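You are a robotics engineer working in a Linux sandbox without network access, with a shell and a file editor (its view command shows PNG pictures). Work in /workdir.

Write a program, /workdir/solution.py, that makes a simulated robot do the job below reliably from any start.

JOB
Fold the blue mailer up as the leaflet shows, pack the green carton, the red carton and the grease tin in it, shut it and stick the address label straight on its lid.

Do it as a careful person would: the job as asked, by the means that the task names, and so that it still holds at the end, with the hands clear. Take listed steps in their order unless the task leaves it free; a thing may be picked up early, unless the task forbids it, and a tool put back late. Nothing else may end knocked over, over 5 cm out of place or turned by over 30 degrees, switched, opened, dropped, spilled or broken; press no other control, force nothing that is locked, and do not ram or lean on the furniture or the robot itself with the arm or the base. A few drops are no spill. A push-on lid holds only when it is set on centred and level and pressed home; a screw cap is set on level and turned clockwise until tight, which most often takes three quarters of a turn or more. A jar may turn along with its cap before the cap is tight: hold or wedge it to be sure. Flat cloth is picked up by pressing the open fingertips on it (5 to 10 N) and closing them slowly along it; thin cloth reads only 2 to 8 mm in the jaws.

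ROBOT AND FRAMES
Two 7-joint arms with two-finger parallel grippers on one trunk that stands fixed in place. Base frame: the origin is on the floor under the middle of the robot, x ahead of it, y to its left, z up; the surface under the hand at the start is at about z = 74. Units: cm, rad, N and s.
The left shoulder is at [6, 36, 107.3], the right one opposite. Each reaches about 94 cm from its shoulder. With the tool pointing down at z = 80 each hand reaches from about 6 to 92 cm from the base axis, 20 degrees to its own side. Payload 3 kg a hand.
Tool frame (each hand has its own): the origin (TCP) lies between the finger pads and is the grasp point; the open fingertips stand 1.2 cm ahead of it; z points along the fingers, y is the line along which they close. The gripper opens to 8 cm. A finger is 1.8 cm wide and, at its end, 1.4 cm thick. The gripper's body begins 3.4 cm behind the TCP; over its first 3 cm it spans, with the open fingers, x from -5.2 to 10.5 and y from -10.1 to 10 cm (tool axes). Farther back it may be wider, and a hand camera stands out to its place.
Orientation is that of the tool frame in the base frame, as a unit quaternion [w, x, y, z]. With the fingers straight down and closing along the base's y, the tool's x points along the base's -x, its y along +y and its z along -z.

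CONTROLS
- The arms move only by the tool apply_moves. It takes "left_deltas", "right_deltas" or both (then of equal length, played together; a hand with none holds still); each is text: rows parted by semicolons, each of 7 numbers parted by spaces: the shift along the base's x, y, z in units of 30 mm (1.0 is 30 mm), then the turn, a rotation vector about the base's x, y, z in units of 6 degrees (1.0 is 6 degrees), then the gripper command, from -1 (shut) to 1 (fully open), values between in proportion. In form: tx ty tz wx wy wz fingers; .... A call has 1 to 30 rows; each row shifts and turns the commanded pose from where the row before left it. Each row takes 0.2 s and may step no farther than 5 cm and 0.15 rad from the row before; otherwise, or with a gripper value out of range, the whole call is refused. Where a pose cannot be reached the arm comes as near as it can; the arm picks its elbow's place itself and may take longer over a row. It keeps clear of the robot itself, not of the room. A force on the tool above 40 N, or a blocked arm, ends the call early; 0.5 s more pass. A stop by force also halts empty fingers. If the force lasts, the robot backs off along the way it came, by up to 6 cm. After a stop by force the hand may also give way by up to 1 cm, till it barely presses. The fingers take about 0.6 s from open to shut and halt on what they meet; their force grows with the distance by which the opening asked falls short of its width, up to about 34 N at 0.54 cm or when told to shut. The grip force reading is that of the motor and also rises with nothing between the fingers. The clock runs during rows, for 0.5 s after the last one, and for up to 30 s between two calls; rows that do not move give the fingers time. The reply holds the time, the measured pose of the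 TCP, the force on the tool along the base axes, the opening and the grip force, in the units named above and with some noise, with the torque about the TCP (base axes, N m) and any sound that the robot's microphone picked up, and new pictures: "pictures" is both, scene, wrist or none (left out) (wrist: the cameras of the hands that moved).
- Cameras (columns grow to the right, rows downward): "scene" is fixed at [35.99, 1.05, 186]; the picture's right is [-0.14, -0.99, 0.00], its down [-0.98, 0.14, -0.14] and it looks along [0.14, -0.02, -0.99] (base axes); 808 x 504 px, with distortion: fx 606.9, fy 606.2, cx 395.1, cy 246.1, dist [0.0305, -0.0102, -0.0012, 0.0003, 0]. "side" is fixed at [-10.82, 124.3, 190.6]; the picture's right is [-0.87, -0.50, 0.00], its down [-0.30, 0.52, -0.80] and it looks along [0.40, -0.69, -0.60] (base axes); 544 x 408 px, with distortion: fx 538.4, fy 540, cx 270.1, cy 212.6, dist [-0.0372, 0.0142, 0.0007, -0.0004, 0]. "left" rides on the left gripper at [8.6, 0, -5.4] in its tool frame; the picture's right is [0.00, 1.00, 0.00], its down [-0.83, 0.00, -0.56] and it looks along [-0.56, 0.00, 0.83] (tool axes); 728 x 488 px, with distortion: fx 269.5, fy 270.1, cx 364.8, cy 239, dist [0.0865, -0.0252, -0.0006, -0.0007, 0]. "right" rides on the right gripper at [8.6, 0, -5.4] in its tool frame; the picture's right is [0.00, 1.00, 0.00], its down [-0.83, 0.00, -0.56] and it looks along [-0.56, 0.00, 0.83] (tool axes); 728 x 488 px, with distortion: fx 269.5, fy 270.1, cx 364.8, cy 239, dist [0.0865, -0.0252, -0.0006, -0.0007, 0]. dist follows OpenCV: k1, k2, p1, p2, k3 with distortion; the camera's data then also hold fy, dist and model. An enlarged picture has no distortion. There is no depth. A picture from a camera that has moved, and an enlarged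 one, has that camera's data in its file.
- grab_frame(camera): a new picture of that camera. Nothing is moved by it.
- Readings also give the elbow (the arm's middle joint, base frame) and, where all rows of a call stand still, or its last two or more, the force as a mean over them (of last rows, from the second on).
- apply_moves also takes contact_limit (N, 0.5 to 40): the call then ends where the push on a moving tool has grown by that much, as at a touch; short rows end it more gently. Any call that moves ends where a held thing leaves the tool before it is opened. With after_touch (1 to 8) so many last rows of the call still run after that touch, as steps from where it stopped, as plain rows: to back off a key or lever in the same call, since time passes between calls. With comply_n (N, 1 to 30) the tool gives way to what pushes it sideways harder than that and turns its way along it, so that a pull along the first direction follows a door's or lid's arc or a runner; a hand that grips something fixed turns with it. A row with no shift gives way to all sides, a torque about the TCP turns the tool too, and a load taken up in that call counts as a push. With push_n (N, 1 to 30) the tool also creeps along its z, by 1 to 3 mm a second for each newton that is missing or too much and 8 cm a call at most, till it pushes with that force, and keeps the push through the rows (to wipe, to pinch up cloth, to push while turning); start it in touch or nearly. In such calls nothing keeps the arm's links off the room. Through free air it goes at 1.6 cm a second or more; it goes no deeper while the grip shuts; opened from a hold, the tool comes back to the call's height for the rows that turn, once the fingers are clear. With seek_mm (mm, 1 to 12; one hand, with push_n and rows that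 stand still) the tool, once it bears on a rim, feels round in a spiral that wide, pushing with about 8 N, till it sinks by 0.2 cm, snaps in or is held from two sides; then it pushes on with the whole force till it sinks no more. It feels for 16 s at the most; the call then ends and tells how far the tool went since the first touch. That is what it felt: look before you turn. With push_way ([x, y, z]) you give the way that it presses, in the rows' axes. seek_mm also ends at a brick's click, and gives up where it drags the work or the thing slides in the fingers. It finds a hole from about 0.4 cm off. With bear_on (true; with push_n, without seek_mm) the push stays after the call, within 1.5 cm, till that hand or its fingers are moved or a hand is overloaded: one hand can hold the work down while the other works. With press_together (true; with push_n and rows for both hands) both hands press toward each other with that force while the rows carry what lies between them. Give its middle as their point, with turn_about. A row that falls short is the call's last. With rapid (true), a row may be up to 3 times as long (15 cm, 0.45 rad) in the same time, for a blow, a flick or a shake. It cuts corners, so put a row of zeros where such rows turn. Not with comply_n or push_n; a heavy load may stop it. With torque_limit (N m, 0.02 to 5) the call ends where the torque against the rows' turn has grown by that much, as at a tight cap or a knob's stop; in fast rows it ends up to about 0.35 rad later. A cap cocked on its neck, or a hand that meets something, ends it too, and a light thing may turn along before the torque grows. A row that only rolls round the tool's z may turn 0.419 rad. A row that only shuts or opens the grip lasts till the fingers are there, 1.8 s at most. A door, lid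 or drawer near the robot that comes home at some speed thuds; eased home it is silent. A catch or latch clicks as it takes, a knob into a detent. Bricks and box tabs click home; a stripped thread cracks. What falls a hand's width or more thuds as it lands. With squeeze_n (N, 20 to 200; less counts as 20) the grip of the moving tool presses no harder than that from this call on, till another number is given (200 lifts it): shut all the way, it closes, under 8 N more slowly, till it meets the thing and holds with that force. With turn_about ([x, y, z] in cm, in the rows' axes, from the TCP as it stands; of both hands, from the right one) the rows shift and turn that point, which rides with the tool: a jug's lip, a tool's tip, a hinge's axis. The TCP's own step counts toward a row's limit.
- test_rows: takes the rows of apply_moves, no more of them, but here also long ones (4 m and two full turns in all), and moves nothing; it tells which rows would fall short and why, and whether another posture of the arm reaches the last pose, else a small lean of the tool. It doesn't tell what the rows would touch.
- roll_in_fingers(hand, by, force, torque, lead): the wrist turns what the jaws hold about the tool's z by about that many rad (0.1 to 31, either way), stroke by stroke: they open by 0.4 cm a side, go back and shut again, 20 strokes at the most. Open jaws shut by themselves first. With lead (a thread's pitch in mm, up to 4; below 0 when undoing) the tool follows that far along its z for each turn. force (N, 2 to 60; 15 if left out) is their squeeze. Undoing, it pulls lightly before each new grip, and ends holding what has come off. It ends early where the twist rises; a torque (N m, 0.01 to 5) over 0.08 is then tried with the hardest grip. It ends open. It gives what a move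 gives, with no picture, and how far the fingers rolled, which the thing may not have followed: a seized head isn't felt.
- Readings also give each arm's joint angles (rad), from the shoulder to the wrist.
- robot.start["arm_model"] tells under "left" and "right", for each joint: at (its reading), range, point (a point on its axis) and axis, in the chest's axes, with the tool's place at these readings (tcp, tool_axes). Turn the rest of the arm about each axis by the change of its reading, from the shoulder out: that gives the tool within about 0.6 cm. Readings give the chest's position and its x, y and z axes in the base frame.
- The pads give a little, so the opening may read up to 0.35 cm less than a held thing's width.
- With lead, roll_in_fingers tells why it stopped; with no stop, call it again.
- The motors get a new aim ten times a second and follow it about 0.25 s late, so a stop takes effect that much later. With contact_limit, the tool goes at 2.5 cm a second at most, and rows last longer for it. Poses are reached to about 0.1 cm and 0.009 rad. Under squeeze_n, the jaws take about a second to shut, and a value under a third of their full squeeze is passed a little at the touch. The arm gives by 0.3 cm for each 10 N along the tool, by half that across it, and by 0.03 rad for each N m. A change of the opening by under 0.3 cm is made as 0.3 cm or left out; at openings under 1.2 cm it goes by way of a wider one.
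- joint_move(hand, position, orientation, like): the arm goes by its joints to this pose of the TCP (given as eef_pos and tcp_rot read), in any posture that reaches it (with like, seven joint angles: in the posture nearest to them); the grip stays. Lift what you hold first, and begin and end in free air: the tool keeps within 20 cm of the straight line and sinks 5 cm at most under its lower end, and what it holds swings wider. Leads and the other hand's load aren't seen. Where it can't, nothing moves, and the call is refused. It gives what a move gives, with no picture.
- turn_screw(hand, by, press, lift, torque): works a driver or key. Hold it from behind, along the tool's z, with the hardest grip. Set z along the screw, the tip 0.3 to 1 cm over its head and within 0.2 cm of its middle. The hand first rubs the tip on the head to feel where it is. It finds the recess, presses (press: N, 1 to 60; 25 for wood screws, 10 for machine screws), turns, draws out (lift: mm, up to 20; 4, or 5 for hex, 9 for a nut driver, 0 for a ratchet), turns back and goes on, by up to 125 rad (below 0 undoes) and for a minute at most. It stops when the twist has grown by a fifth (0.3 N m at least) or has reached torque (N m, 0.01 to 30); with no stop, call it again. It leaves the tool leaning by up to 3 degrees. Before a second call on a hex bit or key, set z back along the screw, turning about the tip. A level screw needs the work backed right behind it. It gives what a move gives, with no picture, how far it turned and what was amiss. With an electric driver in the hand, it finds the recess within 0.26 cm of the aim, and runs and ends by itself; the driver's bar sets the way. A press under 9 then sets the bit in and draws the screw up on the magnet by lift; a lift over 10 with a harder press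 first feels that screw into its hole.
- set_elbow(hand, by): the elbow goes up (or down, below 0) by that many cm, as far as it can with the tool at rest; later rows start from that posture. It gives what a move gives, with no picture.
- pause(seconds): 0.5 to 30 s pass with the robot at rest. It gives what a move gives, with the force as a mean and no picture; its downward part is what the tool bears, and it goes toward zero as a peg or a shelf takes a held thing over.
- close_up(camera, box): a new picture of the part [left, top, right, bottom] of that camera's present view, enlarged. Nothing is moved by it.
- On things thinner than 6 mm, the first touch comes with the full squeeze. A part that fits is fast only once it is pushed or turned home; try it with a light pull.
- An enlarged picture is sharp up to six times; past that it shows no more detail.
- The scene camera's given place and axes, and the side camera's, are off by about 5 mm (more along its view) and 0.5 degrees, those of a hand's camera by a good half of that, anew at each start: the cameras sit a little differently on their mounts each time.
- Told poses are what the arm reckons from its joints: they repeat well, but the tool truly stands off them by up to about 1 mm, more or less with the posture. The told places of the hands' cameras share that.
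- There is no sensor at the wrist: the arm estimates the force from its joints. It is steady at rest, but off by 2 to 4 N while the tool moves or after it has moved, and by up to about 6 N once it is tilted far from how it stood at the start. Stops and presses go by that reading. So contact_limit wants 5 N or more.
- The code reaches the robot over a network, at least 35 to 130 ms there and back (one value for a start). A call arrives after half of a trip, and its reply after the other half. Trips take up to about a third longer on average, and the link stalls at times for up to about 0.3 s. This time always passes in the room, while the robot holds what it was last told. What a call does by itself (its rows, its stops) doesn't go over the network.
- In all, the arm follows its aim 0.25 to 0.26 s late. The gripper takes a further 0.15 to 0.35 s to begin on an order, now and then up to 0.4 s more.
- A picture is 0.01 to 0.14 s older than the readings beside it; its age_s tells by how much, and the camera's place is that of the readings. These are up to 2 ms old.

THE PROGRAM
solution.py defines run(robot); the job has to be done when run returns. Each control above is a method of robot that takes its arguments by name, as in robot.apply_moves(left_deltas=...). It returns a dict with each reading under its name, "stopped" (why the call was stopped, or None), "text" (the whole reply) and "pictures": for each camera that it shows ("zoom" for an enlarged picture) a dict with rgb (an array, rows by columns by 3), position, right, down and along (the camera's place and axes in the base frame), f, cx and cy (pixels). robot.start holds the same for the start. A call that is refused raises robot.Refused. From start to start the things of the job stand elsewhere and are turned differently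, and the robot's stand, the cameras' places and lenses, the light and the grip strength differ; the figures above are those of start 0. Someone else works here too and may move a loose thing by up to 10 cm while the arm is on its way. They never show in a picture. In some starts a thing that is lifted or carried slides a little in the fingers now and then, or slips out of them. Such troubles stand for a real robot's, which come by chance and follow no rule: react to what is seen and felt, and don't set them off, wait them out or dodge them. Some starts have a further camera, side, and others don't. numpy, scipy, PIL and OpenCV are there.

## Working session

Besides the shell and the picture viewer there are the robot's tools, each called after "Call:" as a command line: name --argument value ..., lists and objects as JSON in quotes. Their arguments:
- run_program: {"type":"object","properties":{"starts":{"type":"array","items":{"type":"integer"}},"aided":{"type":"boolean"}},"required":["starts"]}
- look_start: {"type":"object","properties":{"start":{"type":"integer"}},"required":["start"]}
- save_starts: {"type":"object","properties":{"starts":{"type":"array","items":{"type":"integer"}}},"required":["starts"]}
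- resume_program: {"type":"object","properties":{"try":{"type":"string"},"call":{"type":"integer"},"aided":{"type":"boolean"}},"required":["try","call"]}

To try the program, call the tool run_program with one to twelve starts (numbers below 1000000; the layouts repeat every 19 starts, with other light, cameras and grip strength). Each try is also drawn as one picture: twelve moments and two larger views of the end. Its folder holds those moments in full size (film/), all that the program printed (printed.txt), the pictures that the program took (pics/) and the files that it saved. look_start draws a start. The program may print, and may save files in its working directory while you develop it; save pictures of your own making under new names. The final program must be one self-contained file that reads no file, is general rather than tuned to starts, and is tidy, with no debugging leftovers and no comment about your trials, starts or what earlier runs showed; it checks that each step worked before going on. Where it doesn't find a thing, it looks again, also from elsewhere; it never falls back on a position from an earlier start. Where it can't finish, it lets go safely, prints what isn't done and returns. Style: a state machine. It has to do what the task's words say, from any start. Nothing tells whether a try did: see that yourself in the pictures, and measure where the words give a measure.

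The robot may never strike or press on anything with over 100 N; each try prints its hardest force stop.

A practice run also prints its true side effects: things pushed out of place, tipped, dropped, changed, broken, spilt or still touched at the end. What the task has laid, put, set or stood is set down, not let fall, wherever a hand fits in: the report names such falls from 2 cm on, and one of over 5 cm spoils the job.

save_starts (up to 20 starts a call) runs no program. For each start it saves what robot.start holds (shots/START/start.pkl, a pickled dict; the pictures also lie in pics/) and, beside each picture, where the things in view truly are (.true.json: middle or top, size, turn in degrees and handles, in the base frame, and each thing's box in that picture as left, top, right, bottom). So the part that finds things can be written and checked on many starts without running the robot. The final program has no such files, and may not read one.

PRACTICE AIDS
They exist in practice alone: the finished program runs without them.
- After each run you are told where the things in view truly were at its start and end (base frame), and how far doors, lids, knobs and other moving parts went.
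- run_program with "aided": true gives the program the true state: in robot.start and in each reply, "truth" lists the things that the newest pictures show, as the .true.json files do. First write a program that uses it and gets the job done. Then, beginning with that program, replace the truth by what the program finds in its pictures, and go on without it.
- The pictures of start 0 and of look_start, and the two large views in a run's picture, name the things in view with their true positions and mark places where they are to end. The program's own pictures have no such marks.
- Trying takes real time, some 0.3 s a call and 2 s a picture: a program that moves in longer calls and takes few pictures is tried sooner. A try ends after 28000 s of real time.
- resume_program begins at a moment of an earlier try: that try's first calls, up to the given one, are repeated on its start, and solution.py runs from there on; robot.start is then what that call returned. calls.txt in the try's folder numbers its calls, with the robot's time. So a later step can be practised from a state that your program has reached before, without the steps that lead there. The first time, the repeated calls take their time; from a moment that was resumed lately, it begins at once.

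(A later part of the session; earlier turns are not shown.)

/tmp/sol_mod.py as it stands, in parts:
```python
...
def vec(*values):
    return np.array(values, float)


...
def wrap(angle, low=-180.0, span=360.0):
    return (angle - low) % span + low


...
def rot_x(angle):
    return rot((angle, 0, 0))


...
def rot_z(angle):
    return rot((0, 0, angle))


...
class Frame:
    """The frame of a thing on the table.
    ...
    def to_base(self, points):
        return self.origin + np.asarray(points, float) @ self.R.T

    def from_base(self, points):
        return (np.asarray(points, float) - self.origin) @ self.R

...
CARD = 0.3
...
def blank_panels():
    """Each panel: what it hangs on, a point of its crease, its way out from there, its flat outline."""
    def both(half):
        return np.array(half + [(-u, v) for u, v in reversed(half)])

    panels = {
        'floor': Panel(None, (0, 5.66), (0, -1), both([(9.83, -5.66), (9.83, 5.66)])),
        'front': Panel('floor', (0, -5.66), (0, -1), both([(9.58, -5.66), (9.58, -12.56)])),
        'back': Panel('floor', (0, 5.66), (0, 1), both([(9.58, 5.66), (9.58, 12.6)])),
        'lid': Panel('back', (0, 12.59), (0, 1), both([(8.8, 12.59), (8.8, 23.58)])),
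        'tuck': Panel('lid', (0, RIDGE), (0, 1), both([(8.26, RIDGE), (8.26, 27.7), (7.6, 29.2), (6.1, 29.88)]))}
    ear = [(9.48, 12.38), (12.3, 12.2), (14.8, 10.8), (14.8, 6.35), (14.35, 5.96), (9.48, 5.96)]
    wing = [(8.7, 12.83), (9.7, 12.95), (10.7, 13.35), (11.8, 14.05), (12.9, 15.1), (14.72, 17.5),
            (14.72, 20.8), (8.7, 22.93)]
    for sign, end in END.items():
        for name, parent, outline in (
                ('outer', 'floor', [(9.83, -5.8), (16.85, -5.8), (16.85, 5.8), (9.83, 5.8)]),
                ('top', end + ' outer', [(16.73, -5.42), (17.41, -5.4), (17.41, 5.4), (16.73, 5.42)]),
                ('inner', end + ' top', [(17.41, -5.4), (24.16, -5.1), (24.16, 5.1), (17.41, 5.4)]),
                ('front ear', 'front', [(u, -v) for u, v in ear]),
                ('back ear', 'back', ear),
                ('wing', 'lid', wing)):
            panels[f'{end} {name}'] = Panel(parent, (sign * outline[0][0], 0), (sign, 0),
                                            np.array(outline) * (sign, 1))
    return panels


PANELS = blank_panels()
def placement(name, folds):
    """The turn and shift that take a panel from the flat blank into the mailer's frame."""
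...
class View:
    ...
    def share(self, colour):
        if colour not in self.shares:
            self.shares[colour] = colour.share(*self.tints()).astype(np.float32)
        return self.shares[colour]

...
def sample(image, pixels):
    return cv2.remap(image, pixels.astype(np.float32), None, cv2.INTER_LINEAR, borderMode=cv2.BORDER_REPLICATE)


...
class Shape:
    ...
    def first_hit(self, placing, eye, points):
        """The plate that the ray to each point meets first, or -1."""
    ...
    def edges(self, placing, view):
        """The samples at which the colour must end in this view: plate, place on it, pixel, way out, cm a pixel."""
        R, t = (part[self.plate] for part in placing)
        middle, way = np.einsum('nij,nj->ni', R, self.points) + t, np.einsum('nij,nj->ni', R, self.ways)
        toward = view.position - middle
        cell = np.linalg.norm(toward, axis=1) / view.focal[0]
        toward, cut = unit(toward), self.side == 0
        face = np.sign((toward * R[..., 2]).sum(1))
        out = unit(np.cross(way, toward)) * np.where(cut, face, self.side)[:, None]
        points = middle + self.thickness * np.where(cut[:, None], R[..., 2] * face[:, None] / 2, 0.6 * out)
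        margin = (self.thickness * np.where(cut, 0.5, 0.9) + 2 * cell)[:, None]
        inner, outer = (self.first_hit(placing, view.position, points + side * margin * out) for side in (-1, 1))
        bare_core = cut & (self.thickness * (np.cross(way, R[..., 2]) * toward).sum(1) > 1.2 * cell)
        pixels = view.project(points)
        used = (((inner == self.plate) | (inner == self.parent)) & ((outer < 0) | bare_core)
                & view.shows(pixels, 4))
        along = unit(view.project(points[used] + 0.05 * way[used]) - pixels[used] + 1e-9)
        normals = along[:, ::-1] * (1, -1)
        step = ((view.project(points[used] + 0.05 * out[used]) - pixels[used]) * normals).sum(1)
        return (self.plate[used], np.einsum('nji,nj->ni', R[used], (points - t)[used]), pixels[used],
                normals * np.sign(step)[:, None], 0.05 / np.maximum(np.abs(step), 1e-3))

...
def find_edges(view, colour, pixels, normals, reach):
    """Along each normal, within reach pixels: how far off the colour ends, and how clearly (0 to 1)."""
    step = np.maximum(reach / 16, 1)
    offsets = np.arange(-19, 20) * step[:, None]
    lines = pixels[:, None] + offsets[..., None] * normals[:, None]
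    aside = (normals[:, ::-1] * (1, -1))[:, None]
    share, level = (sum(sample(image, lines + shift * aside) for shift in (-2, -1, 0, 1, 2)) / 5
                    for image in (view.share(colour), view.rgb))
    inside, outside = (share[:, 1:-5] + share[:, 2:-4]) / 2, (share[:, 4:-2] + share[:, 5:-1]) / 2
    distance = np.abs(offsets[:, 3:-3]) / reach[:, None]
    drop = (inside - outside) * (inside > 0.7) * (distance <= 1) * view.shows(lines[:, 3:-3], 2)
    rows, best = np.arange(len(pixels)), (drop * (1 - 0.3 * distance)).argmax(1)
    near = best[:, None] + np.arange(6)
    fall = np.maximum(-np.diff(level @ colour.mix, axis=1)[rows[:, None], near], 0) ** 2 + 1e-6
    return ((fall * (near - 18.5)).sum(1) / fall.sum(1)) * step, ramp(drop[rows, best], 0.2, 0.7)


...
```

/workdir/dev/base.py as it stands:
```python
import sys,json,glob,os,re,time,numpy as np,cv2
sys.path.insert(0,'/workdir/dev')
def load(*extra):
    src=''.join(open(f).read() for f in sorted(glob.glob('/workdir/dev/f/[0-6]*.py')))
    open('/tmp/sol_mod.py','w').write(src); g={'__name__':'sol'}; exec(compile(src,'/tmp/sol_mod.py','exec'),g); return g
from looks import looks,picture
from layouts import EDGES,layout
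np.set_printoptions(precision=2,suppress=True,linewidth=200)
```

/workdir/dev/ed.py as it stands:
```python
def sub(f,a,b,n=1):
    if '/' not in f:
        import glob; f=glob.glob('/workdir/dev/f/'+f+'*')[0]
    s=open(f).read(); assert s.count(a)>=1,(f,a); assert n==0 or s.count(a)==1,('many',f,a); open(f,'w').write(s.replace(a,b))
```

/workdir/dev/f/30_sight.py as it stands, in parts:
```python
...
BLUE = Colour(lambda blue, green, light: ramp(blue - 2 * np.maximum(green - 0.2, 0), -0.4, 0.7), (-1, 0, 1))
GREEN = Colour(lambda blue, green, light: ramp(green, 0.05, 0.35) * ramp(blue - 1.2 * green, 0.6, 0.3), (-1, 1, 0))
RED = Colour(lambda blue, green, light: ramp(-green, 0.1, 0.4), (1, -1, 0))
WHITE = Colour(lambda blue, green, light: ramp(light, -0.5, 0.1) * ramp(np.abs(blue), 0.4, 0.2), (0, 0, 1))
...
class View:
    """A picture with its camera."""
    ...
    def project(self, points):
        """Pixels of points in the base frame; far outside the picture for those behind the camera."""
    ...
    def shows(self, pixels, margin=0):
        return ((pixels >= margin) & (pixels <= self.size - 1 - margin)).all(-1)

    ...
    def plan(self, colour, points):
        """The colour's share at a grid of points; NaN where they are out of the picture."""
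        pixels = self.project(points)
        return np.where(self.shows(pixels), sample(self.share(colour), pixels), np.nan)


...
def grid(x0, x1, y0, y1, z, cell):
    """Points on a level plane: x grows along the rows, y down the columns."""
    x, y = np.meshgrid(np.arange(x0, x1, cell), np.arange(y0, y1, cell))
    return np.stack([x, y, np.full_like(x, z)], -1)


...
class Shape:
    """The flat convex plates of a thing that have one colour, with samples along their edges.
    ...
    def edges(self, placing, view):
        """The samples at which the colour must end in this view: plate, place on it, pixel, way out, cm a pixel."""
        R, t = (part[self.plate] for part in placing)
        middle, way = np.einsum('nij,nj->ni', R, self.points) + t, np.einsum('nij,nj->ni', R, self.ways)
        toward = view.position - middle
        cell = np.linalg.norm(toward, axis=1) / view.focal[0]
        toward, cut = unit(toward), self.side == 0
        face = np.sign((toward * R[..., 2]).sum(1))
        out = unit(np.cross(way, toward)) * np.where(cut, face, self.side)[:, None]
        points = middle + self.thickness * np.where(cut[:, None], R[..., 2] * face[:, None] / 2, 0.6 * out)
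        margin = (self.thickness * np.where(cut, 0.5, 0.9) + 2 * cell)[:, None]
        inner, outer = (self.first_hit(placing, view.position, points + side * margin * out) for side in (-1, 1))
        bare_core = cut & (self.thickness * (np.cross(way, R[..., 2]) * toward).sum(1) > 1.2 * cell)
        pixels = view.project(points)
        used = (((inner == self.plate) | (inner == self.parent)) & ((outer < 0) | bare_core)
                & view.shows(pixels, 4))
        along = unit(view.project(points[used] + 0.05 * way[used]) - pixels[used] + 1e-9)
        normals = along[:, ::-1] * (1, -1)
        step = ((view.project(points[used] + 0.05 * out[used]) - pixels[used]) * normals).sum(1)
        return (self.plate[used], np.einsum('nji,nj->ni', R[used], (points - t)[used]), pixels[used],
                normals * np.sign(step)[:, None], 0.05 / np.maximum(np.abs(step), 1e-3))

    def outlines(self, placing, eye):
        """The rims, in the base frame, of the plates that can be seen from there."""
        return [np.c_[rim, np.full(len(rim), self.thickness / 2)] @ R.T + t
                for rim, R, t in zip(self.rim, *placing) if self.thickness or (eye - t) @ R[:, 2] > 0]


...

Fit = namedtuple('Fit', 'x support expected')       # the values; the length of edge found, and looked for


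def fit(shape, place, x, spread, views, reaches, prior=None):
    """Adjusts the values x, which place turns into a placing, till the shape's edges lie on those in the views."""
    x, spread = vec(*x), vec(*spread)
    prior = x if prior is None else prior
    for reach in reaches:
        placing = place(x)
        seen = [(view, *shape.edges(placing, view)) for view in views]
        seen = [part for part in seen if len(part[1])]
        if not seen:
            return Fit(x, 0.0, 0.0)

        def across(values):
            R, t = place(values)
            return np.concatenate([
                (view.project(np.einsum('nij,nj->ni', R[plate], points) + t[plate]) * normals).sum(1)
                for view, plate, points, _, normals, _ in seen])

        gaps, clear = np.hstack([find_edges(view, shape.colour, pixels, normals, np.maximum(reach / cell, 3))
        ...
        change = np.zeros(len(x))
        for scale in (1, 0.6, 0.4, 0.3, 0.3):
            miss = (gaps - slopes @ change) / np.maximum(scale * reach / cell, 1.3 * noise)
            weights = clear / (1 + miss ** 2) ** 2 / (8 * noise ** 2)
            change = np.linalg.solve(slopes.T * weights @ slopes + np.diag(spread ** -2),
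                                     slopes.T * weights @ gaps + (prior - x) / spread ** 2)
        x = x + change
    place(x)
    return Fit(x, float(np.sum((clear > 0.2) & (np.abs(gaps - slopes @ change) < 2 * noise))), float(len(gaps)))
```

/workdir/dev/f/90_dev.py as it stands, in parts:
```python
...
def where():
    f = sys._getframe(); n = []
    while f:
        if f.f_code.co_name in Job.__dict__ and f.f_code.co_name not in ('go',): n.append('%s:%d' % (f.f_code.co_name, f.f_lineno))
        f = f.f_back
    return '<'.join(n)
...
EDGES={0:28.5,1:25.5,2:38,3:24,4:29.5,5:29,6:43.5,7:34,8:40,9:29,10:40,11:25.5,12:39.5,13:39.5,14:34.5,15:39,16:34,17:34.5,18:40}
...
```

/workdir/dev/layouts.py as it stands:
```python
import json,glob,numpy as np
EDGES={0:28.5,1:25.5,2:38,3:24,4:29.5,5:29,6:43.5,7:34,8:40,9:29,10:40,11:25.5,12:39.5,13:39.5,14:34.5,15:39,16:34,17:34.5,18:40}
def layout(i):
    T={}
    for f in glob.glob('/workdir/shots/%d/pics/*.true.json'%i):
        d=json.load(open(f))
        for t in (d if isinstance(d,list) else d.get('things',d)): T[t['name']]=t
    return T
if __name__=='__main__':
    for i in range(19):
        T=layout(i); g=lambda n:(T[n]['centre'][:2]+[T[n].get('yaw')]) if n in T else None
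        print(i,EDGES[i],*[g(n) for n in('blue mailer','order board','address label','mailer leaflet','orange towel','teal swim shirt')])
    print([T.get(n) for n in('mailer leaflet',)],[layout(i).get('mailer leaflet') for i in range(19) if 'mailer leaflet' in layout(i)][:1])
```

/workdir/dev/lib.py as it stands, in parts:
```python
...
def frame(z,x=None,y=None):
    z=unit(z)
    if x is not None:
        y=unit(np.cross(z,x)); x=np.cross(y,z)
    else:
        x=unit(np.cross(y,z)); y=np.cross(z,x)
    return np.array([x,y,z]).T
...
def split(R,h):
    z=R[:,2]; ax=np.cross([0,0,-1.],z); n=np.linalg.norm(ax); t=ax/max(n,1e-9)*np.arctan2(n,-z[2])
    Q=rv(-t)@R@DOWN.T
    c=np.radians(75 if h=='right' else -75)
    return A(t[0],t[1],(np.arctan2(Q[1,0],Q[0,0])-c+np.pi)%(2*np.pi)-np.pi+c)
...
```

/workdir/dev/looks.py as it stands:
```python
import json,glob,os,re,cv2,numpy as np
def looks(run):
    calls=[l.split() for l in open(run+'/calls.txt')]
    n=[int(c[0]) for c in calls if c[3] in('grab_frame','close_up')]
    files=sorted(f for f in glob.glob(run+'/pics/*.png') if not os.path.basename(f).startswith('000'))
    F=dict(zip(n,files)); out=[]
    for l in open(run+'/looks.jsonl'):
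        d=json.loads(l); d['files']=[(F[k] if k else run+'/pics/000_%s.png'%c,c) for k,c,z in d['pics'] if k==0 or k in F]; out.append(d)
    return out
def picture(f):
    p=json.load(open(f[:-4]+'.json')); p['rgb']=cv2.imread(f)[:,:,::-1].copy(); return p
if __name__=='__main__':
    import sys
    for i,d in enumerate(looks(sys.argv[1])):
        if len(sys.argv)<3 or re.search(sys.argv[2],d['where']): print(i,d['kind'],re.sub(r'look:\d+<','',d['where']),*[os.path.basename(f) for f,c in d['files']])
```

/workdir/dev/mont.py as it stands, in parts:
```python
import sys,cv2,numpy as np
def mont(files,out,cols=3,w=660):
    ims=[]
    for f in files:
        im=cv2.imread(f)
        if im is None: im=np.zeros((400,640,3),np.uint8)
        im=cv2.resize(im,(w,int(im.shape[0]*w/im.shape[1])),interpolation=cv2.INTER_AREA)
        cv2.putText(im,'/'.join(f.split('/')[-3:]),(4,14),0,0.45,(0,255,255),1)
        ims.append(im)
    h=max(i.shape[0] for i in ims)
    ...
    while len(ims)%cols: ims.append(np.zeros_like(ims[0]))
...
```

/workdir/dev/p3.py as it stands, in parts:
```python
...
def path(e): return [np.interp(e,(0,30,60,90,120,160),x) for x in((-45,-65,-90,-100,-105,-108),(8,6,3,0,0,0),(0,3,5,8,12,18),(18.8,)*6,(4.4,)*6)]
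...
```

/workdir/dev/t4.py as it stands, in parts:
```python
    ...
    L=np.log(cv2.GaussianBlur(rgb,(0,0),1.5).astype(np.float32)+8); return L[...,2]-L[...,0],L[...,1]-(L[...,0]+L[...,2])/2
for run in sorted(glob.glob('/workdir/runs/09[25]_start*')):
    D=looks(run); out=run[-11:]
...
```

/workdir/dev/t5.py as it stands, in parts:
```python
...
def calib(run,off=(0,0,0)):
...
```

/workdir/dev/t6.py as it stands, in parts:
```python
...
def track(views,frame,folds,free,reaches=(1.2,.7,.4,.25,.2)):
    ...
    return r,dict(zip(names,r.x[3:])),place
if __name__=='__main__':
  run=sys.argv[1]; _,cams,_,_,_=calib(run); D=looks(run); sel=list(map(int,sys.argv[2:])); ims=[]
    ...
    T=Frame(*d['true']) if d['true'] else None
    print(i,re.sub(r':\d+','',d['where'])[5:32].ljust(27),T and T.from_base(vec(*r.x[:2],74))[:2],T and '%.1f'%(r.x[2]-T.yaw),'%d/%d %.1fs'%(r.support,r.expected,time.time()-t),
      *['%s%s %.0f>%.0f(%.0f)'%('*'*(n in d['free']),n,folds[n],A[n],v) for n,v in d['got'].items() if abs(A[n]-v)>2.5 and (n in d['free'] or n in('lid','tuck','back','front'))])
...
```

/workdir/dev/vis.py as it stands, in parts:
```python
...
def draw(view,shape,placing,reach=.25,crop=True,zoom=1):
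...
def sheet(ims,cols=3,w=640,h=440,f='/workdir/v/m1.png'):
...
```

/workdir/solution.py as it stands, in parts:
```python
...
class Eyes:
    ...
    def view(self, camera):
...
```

View /workdir/v/m1.png

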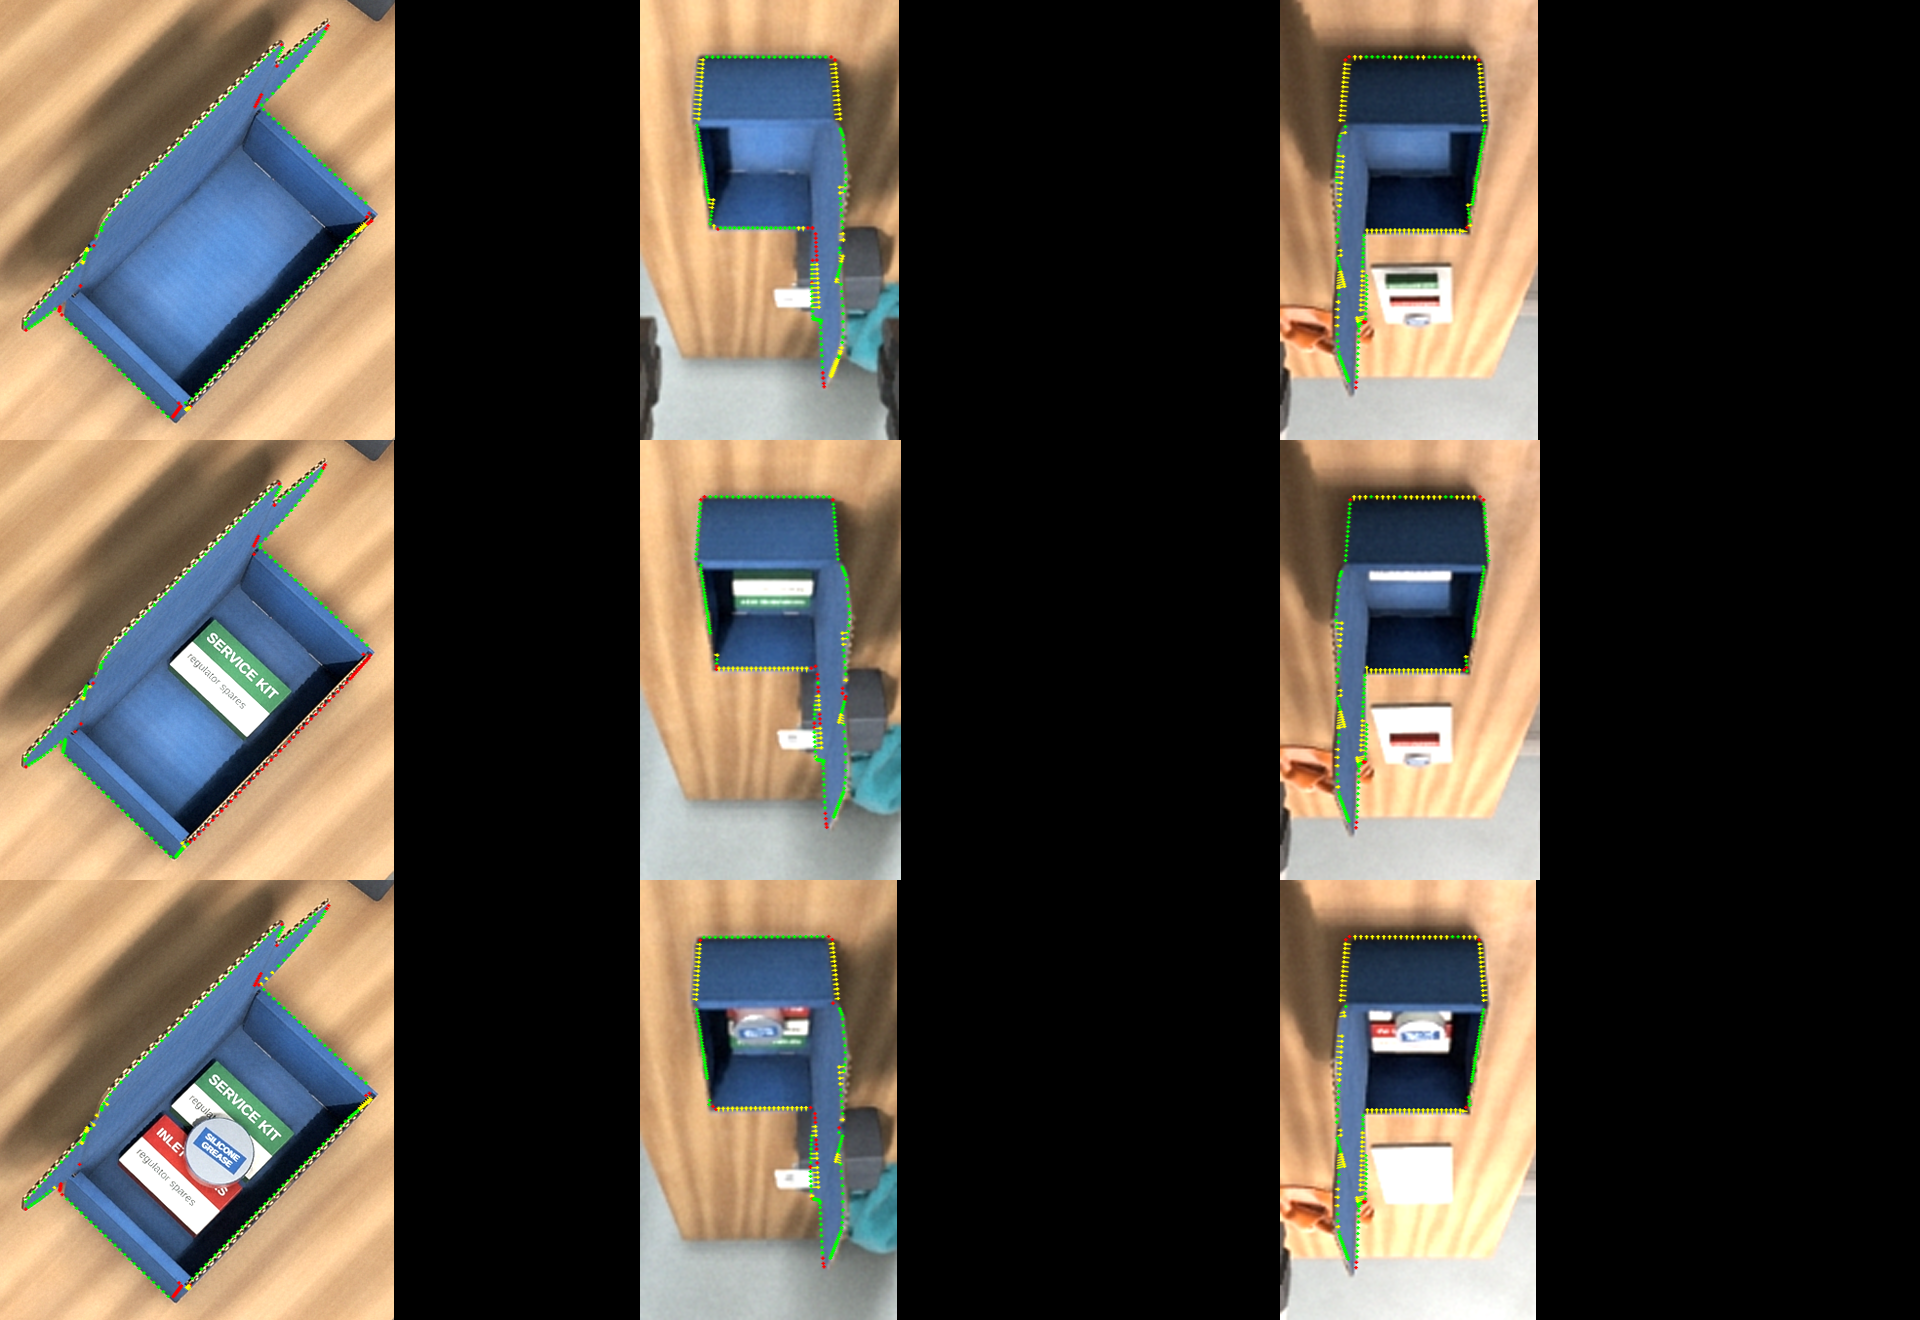

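```bash
cd /workdir; cat > dev/t7.py <<'E'
import base,vis,t5,t6,sys,numpy as np,re
from multiprocessing import Pool
RUNS=['092_start21','092_start25','095_start22','095_start27','095_start26','095_start34','095_start23','095_start20']
def one(a):
    run,subs=a; run='/workdir/runs/'+run
    src=open('/tmp/sol_mod.py').read()
    for x,y in subs: assert x in src,x; src=src.replace(x,y)
    g={}; exec(src,g)
    for m in(t5,t6): m.__dict__.update({k:v for k,v in g.items() if not k.startswith('__')})
    d,cams,_,r,_=t5.calib(run); out=[]
    for i,d in enumerate(base.looks(run)):
        if d['kind']!='mailer' or not d['true']: continue
        views=[g['View'](base.picture(f),cams[c]) for f,c in d['files']]; folds=d['folds']
        for e in('left','right'):
            if folds['front']>50 and folds[e+' front ear']==0: folds[e+' front ear']=-12.
        rs=np.random.RandomState(i); P=np.array(d['prior'])+rs.randn(3)*(.25,.25,.8)
        r,A,_=t6.track(views,g['Frame'](*P),folds,d['free']); T=g['Frame'](*d['true'])
        e=T.from_base([*r.x[:2],74])[:2]; ang=[abs(A[n]-v) for n,v in d['got'].items() if n in d['free']]
        out.append([*e,r.x[2]-T.yaw,max(ang+[0]),r.support/r.expected,int(run[-2:])*100+i])
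    return out
def trial(tag,*subs):
    E=np.vstack(Pool(2).map(one,[(r,subs) for r in RUNS])); w=np.argsort(-np.abs(E[:,:2]).max(1))[:4]
    print(tag.ljust(14),'mean',E[:,:3].mean(0),'rms',np.round(np.sqrt((E[:,:4]**2).mean(0))*100),'max',np.abs(E[:,:4]).max(0),'sup %.2f min %.2f'%(E[:,4].mean(),E[:,4].min()),E[w,5].astype(int),flush=True)
if __name__=='__main__':
    W=("inner, outer = (self.first_hit(placing, view.position, points + side * margin * out) for side in (-1, 1))","inner, outer, deep = (self.first_hit(placing, view.position, points + side * out) for side in (-margin, margin, -margin - 3 * cell[:, None])); inner = np.where(deep == inner, inner, -1)")
    G=("in (view.share(colour), view.rgb))","in (view.share(colour), view.rgb ** 2))")
    trial('base'); trial('wide',W); trial('wide gamma',W,G)
    trial('w g 1px',W,G,("near = best[:, None] + np.arange(6)","near = best[:, None] + np.arange(1,5)"))
    trial('w 1px',W,("near = best[:, None] + np.arange(6)","near = best[:, None] + np.arange(1,5)"))
E
time python3 dev/t7.py
```

```text
base           mean [0.03 0.03 0.08] rms [ 7.  9. 23. 44.] max [0.22 0.42 0.62 4.35] sup 0.71 min 0.43 [2716 2739 2718 2733]
wide           mean [0.02 0.03 0.08] rms [ 8.  9. 23. 77.] max [0.25 0.42 0.6  9.28] sup 0.73 min 0.44 [2716 2733 2241 2144]
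wide gamma     mean [0.03 0.01 0.08] rms [ 6.  9. 23. 73.] max [ 0.2   0.86  0.58 10.42] sup 0.72 min 0.44 [2239 2716 2145 2022]
w g 1px        mean [0.03 0.02 0.08] rms [ 6.  8. 23. 72.] max [ 0.2   0.39  0.6  10.27] sup 0.74 min 0.46 [2716 2239 2145 2022]
w 1px          mean [0.02 0.03 0.08] rms [ 8.  9. 23. 82.] max [0.24 0.43 0.58 9.54] sup 0.74 min 0.46 [2716 2733 2241 2145]
real	2m32.111s
user	4m46.962s
sys	0m6.329s
```

```bash
cd /workdir; python3 - <<'E'
import sys; sys.path.insert(0,'/workdir/dev')
from ed import sub
sub('30',"in (view.share(colour), view.rgb))","in (view.share(colour), view.rgb ** 2))")
sub('30',"near = best[:, None] + np.arange(6)","near = best[:, None] + np.arange(1, 5)")
E
cat > dev/t8.py <<'E'
from t7 import *
if __name__=='__main__':
    W=("inner, outer = (self.first_hit(placing, view.position, points + side * margin * out) for side in (-1, 1))","inner, outer, deep, shal = (self.first_hit(placing, view.position, points + side * out) for side in (-margin, margin, -margin - 3 * cell[:, None], -self.thickness * 0.9 + 0 * margin)); inner = np.where(cut | ((deep == inner) & (shal == inner)), inner, -1)")
    trial('base'); trial('crease',W)
    trial('cr near',W,("(1 - 0.3 * distance)","(1 - 0.6 * distance)"))
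    trial('cr noise',W,("np.hypot(0.5, 0.06 / cell)","np.hypot(0.4, 0.1 / cell)"))
    trial('cr bulge',W,("0.6 * out)","0.72 * out)"))
E
time python3 dev/t8.py
```

```text
base           mean [0.03 0.02 0.08] rms [ 6.  9. 23. 59.] max [0.2  0.83 0.57 7.07] sup 0.72 min 0.45 [2239 2716 2718 2549]
crease         mean [0.03 0.01 0.08] rms [ 6.  8. 23. 33.] max [0.2  0.39 0.62 2.83] sup 0.74 min 0.47 [2716 2718 2145 2022]
cr near        mean [0.03 0.01 0.08] rms [ 6.  8. 23. 32.] max [0.2  0.38 0.56 2.76] sup 0.75 min 0.46 [2716 2718 2145 2022]
cr noise       mean [0.03 0.   0.08] rms [ 6.  7. 24. 30.] max [0.19 0.26 0.86 1.94] sup 0.76 min 0.49 [2716 2145 2154 2022]
cr bulge       mean [0.03 0.03 0.07] rms [ 7.  9. 23. 58.] max [0.25 0.43 0.82 7.32] sup 0.73 min 0.41 [2716 2145 2022 2734]
real	2m41.993s
user	5m6.740s
sys	0m6.380s
```

```bash
cd /workdir; python3 - <<'E'
import sys; sys.path.insert(0,'/workdir/dev')
from ed import sub
sub('30','''        inner, outer = (self.first_hit(placing, view.position, points + side * margin * out) for side in (-1, 1))
''','''        outer, inner, shallow, deep = (self.first_hit(placing, view.position, points + shift * out) for shift in (
            margin, -margin, -0.9 * self.thickness, -margin - 3 * cell[:, None]))
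        in_sight = ((inner == self.plate) | (inner == self.parent)) & (cut | ((shallow == inner) & (deep == inner)))
''')
sub('30','''        used = (((inner == self.plate) | (inner == self.parent)) & ((outer < 0) | bare_core)
                & view.shows(pixels, 4))
''','''        used = in_sight & ((outer < 0) | bare_core) & view.shows(pixels, 4)
''')
sub('30',"(1 - 0.3 * distance)","(1 - 0.5 * distance)")
sub('30',"np.hypot(0.5, 0.06 / cell)","np.hypot(0.4, 0.1 / cell)")
s=open('/workdir/dev/f/30_sight.py').read()
s=s.replace('''Fit = namedtuple('Fit', 'x support expected')       # the values; the length of edge found, and looked for
''','''class Fit(namedtuple('Fit', 'x found sought')):
    """The fitted values, and how many edge samples were found of those sought."""

    def merit(self):
        return self.found - 0.25 * self.sought
''').replace('''def fit(shape, place, x, spread, views, reaches, prior=None):''','''def fit(shape, place, x, spread, views, reaches):''').replace('''    x, spread = vec(*x), vec(*spread)
    prior = x if prior is None else prior
''','''    x = prior = vec(*x)
    spread = vec(*spread)
''').replace("return Fit(x, 0.0, 0.0)","return Fit(x, 0, 0)").replace("float(np.sum((clear > 0.2) & (np.abs(gaps - slopes @ change) < 2 * noise))), float(len(gaps)))","np.sum((clear > 0.2) & (np.abs(gaps - slopes @ change) < 1.5 * noise)), len(gaps))")
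s+='''

def silhouette(rims, shape):
    """A mask of the outlines, which are given in pixels."""
    mask = np.zeros(shape, np.uint8)
    for rim in rims:
        cv2.fillPoly(mask, [np.round(rim * 16).astype(np.int32)], 1, shift=4)
    return mask


def search(evidence, points, outlines_at, yaws, ring):
    """The x, y and yaw at which outlines best enclose the evidence at a grid of points, and how well (1 at best)."""
    cell, best = points[0, 1, 0] - points[0, 0, 0], (-np.inf,)
    for yaw in yaws:
        rims = outlines_at(yaw)
        half = int((np.abs(np.vstack(rims)).max() + ring) / cell) + 2
        inside = silhouette([rim / cell + half for rim in rims], (2 * half + 1,) * 2)
        around = cv2.dilate(inside, np.ones((2 * int(ring / cell) + 1,) * 2, np.uint8)) - inside
        scores = cv2.filter2D(np.nan_to_num(evidence, nan=0.4).astype(np.float32), -1,
                              inside / inside.sum() - around / around.sum(), borderType=cv2.BORDER_REPLICATE)
        best = max(best, (scores.max(), *points.reshape(-1, 3)[scores.argmax(), :2], yaw))
    return best[1:], best[0]


def cover(shape, placing, view):
    """How well the shape's silhouette covers its colour in the view, in about square cm."""
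    rims = [view.project(rim) / 2 for rim in shape.outlines(placing, view.position)]
    share = view.share(shape.colour)[::2, ::2]
    mask = silhouette([rim for rim in rims if rim.min() > -2e3], share.shape)
    cell = 2 * np.linalg.norm(placing[1][0] - view.position) / view.focal[0]
    return (share[mask > 0] - 0.6).sum() * cell ** 2


'''
open('/workdir/dev/f/30_sight.py','w').write(s)
E
cat > dev/f/32_eyes.py <<'E'
# ---------------------------------------------------------------- what the things look like

def blank_shape():
    names, creases = list(PANELS), []
    for index, panel in enumerate(PANELS.values()):
        if panel.parent:
            way = np.abs(panel.outward[::-1])
            ends = panel.outline[np.abs((panel.outline - panel.hinge) @ panel.outward) < 0.01] @ way
            creases.append((index, names.index(panel.parent), panel.hinge + way * ends.mean(), way, np.ptp(ends) / 2))
    return Shape(BLUE, [panel.outline for panel in PANELS.values()], CARD, creases)


def mailer_placing(frame, folds):
    R, t = map(np.array, zip(*(placement(name, folds) for name in PANELS)))
    return frame.R @ R, frame.to_base(t)


def rectangle(half_u, v0, v1):
    return np.array([(-half_u, v0), (half_u, v0), (half_u, v1), (-half_u, v1)])


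class Rigid(Shape):
    """A thing that lies level: a coloured patch on its top and, if it has a size, four coloured sides."""

    def __init__(self, colour, patch, size=None):
        self.patch = patch
        outlines, self.R, self.t = [patch], [np.eye(3)], [np.zeros(3)]
        for turn in (0, 90, 180, 270) if size else ():
            half, away = size[turn // 90 % 2] / 2, size[1 - turn // 90 % 2] / 2
            outlines.append(rectangle(half, -size[2], 0))
            self.R.append(rot_z(turn) @ rot_x(90))
            self.t.append(rot_z(turn) @ vec(0, -away, 0))
        super().__init__(colour, outlines, spacing=0.25)

    def placing(self, values):
        x, y, z, yaw = values
        return rot_z(yaw) @ self.R, self.t @ rot_z(yaw).T + (x, y, z)

    def find(self, views, points, yaws):
        """The best fit that any view suggests at the grid of points, which lies at the height of the top."""
        starts = []
        for view in views:
            evidence = cv2.morphologyEx(np.nan_to_num(view.plan(self.colour, points), nan=0.3), cv2.MORPH_CLOSE,
                                        np.ones((3, 3), np.uint8))
            middle = self.patch.mean(0)
            (x, y, yaw), score = search(evidence, points, lambda yaw: [(self.patch - middle) @ rot_z(yaw)[:2, :2].T],
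                                        yaws, 0.8)
            for turn in (0, 180)[:(score > 0.3) * (1 + middle.any())]:
                starts.append((*(vec(x, y) - rot_z(yaw + turn)[:2, :2] @ middle), points[0, 0, 2], yaw + turn))
        fits = [fit(self, self.placing, start, (1, 1, 0.7, 8), views, (1, 0.6, 0.35, 0.2, 0.15)) for start in starts]
        return max(fits, key=Fit.merit, default=Fit(None, 0, 0))


MAILER = blank_shape()
CARTON = (8.0, 5.0, 1.6)
GOODS = {'green carton': Rigid(GREEN, rectangle(4, 0.1, 2.5), CARTON),
         'red carton': Rigid(RED, rectangle(4, 0.1, 2.5), CARTON),
         'grease tin': Rigid(BLUE, rectangle(1.9, -0.85, 0.85))}
LABEL = Rigid(WHITE, rectangle(3, -4, 4))
BOARD_TOP, FEEDER_TOP = 0.8, 7.5


E
cat > dev/t9.py <<'E'
from vis import *
from t5 import calib
ims=[]
for run in sys.argv[2:]:
  run='/workdir/runs/'+run; d0,cams,_,_,_=calib(run); D=looks(run); e=EDGES[d0['layout']]
  for i,d in enumerate(D):
    if d['kind']!='good': continue
    views=[View(picture(f),cams[c]) for f,c in d['files']]; t=time.time(); S=GOODS[d['name']]
    r=S.find(views,grid(e,e+50,-25,62,76.4,.25),range(0,180,10)); T=d['truth'].get(d['name'])
    if r.x is None: print(i,d['name'],'none'); continue
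    print(run[-2:],i,d['name'][:5],T and Frame(*T['centre'][:2],T['yaw']).from_base(r.x[:3])-(0,0,2.4),T and '%.1f'%wrap(r.x[3]-T['yaw']),'%d/%d %.1fs'%(r.found,r.sought,time.time()-t))
    if str(i) in sys.argv[1].split(','): ims+=[draw(v,S,S.placing(r.x),.15) for v in views]
if ims: sheet(ims,4,480,330)
E
sed -i 's/r\.support/r.found/g; s/r\.expected/r.sought/g' dev/t5.py dev/t6.py dev/t7.py; python3 dev/t9.py 20,21,25,26,30,31 095_start22
```

```text
22 19 green [0.05 2.52 0.13] 178.9 95/126 0.1s
22 20 green [0.19 2.46 0.55] 179.5 74/223 0.1s
22 21 green [ 0.08 -0.14  0.43] -0.4 93/288 0.2s
22 24 red c [0.01 2.49 0.1 ] 179.7 103/147 0.1s
22 25 red c [ 0.02 -0.15  0.31] -0.5 164/242 0.2s
22 26 red c [-0.01 -0.15  0.32] -0.5 123/226 0.2s
22 29 greas [ 0.04 -0.13  0.05] 177.9 49/55 0.1s
22 30 greas [28.06  6.59 -0.07] 81.7 19/38 0.1s
22 31 greas [26.43  6.82 -0.05] 81.4 14/27 0.1s
```

View /workdir/v/m1.png

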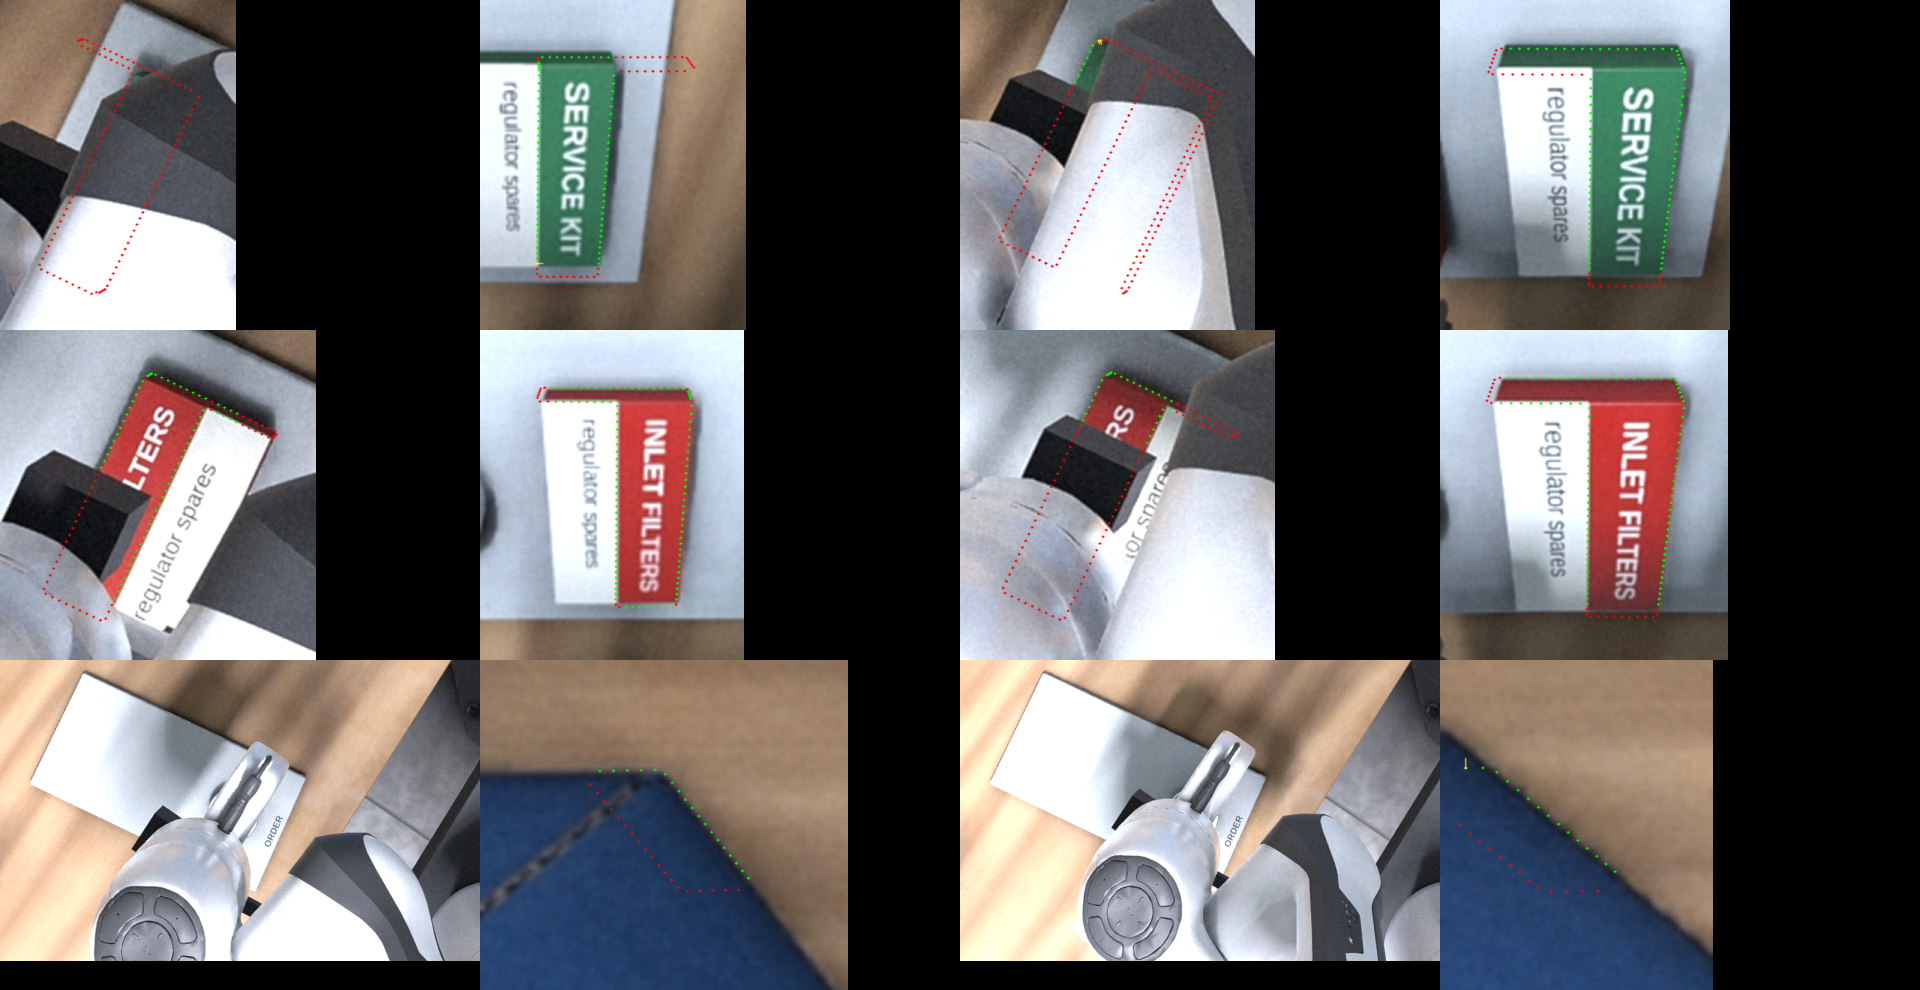

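```bash
cd /workdir; python3 - <<'E'
import sys; sys.path.insert(0,'dev')
from layouts import *
import collections
C=collections.Counter()
for i in range(19):
    T=layout(i)
    for n in('green carton','red carton','grease tin','order board','address label','label feeder','blue mailer'):
        if n in T: C[n,tuple(T[n]['size']),tuple(T[n]['foot_top_z'])]+=1
for k,v in C.items(): print(k,v)
E
python3 dev/mont.py v/m1.png 3 640 runs/095_start22/pics/258_left.png runs/095_start22/pics/261_left.png runs/095_start27/pics/$(python3 dev/looks.py runs/095_start27 pick | tail -1 | awk '{print $NF}')
```

```text
('green carton', (8.0, 5.0, 1.6), (74.8, 76.4)) 19
('red carton', (8.0, 5.0, 1.6), (74.8, 76.4)) 19
('grease tin', (5.0, 5.0, 1.6), (74.8, 76.4)) 19
('order board', (12.0, 25.0, 0.8), (74.0, 74.8)) 17
('address label', (6.0, 8.0, 0.0), (81.4, 81.6)) 19
('blue mailer', (19.6, 11.3, 0.3), (74.0, 74.3)) 19
('label feeder', (12.0, 11.8, 7.5), (74.0, 81.5)) 2
```

View /workdir/v/m1.png

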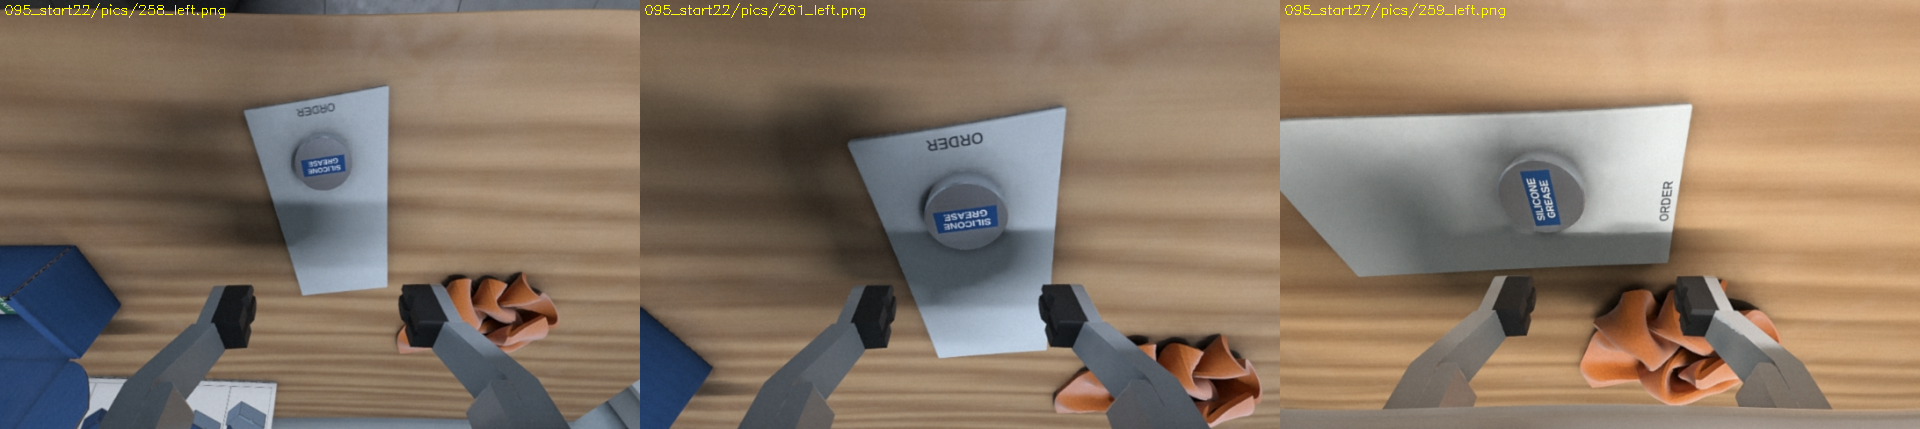

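```bash
cd /workdir; cat > dev/t10.py <<'E'
from vis import *
from t5 import calib
ims=[]
for run in ('095_start22','095_start27'):
  run='/workdir/runs/'+run; d0,cams,_,_,_=calib(run); D=[d for d in looks(run) if d['kind']=='good']
  for d in D[2::3]:
    v=View(picture(d['files'][1][0]),cams['left']); T=d['truth'][d['name']]; F=Frame(*T['centre'][:2],T['yaw'])
    U,W=np.meshgrid(np.arange(-5.5,5.5,1/58),np.arange(3.7,-3.7,-1/58)); im=sample(v.rgb,v.project(F.to_base(np.stack([U,W,0*U+2.4],-1))))[:,:,::-1].astype(np.uint8).copy()
    for u in range(-5,6): im[::4,int((u+5.5)*58)]=(0,255,255)
    for w in (-2.5,-1,0,1,2.5): im[int((3.7-w)*58),::4]=(0,255,255)
    ims.append(im)
sheet(ims)
E
python3 dev/t10.py
```

```text
(no output)
```

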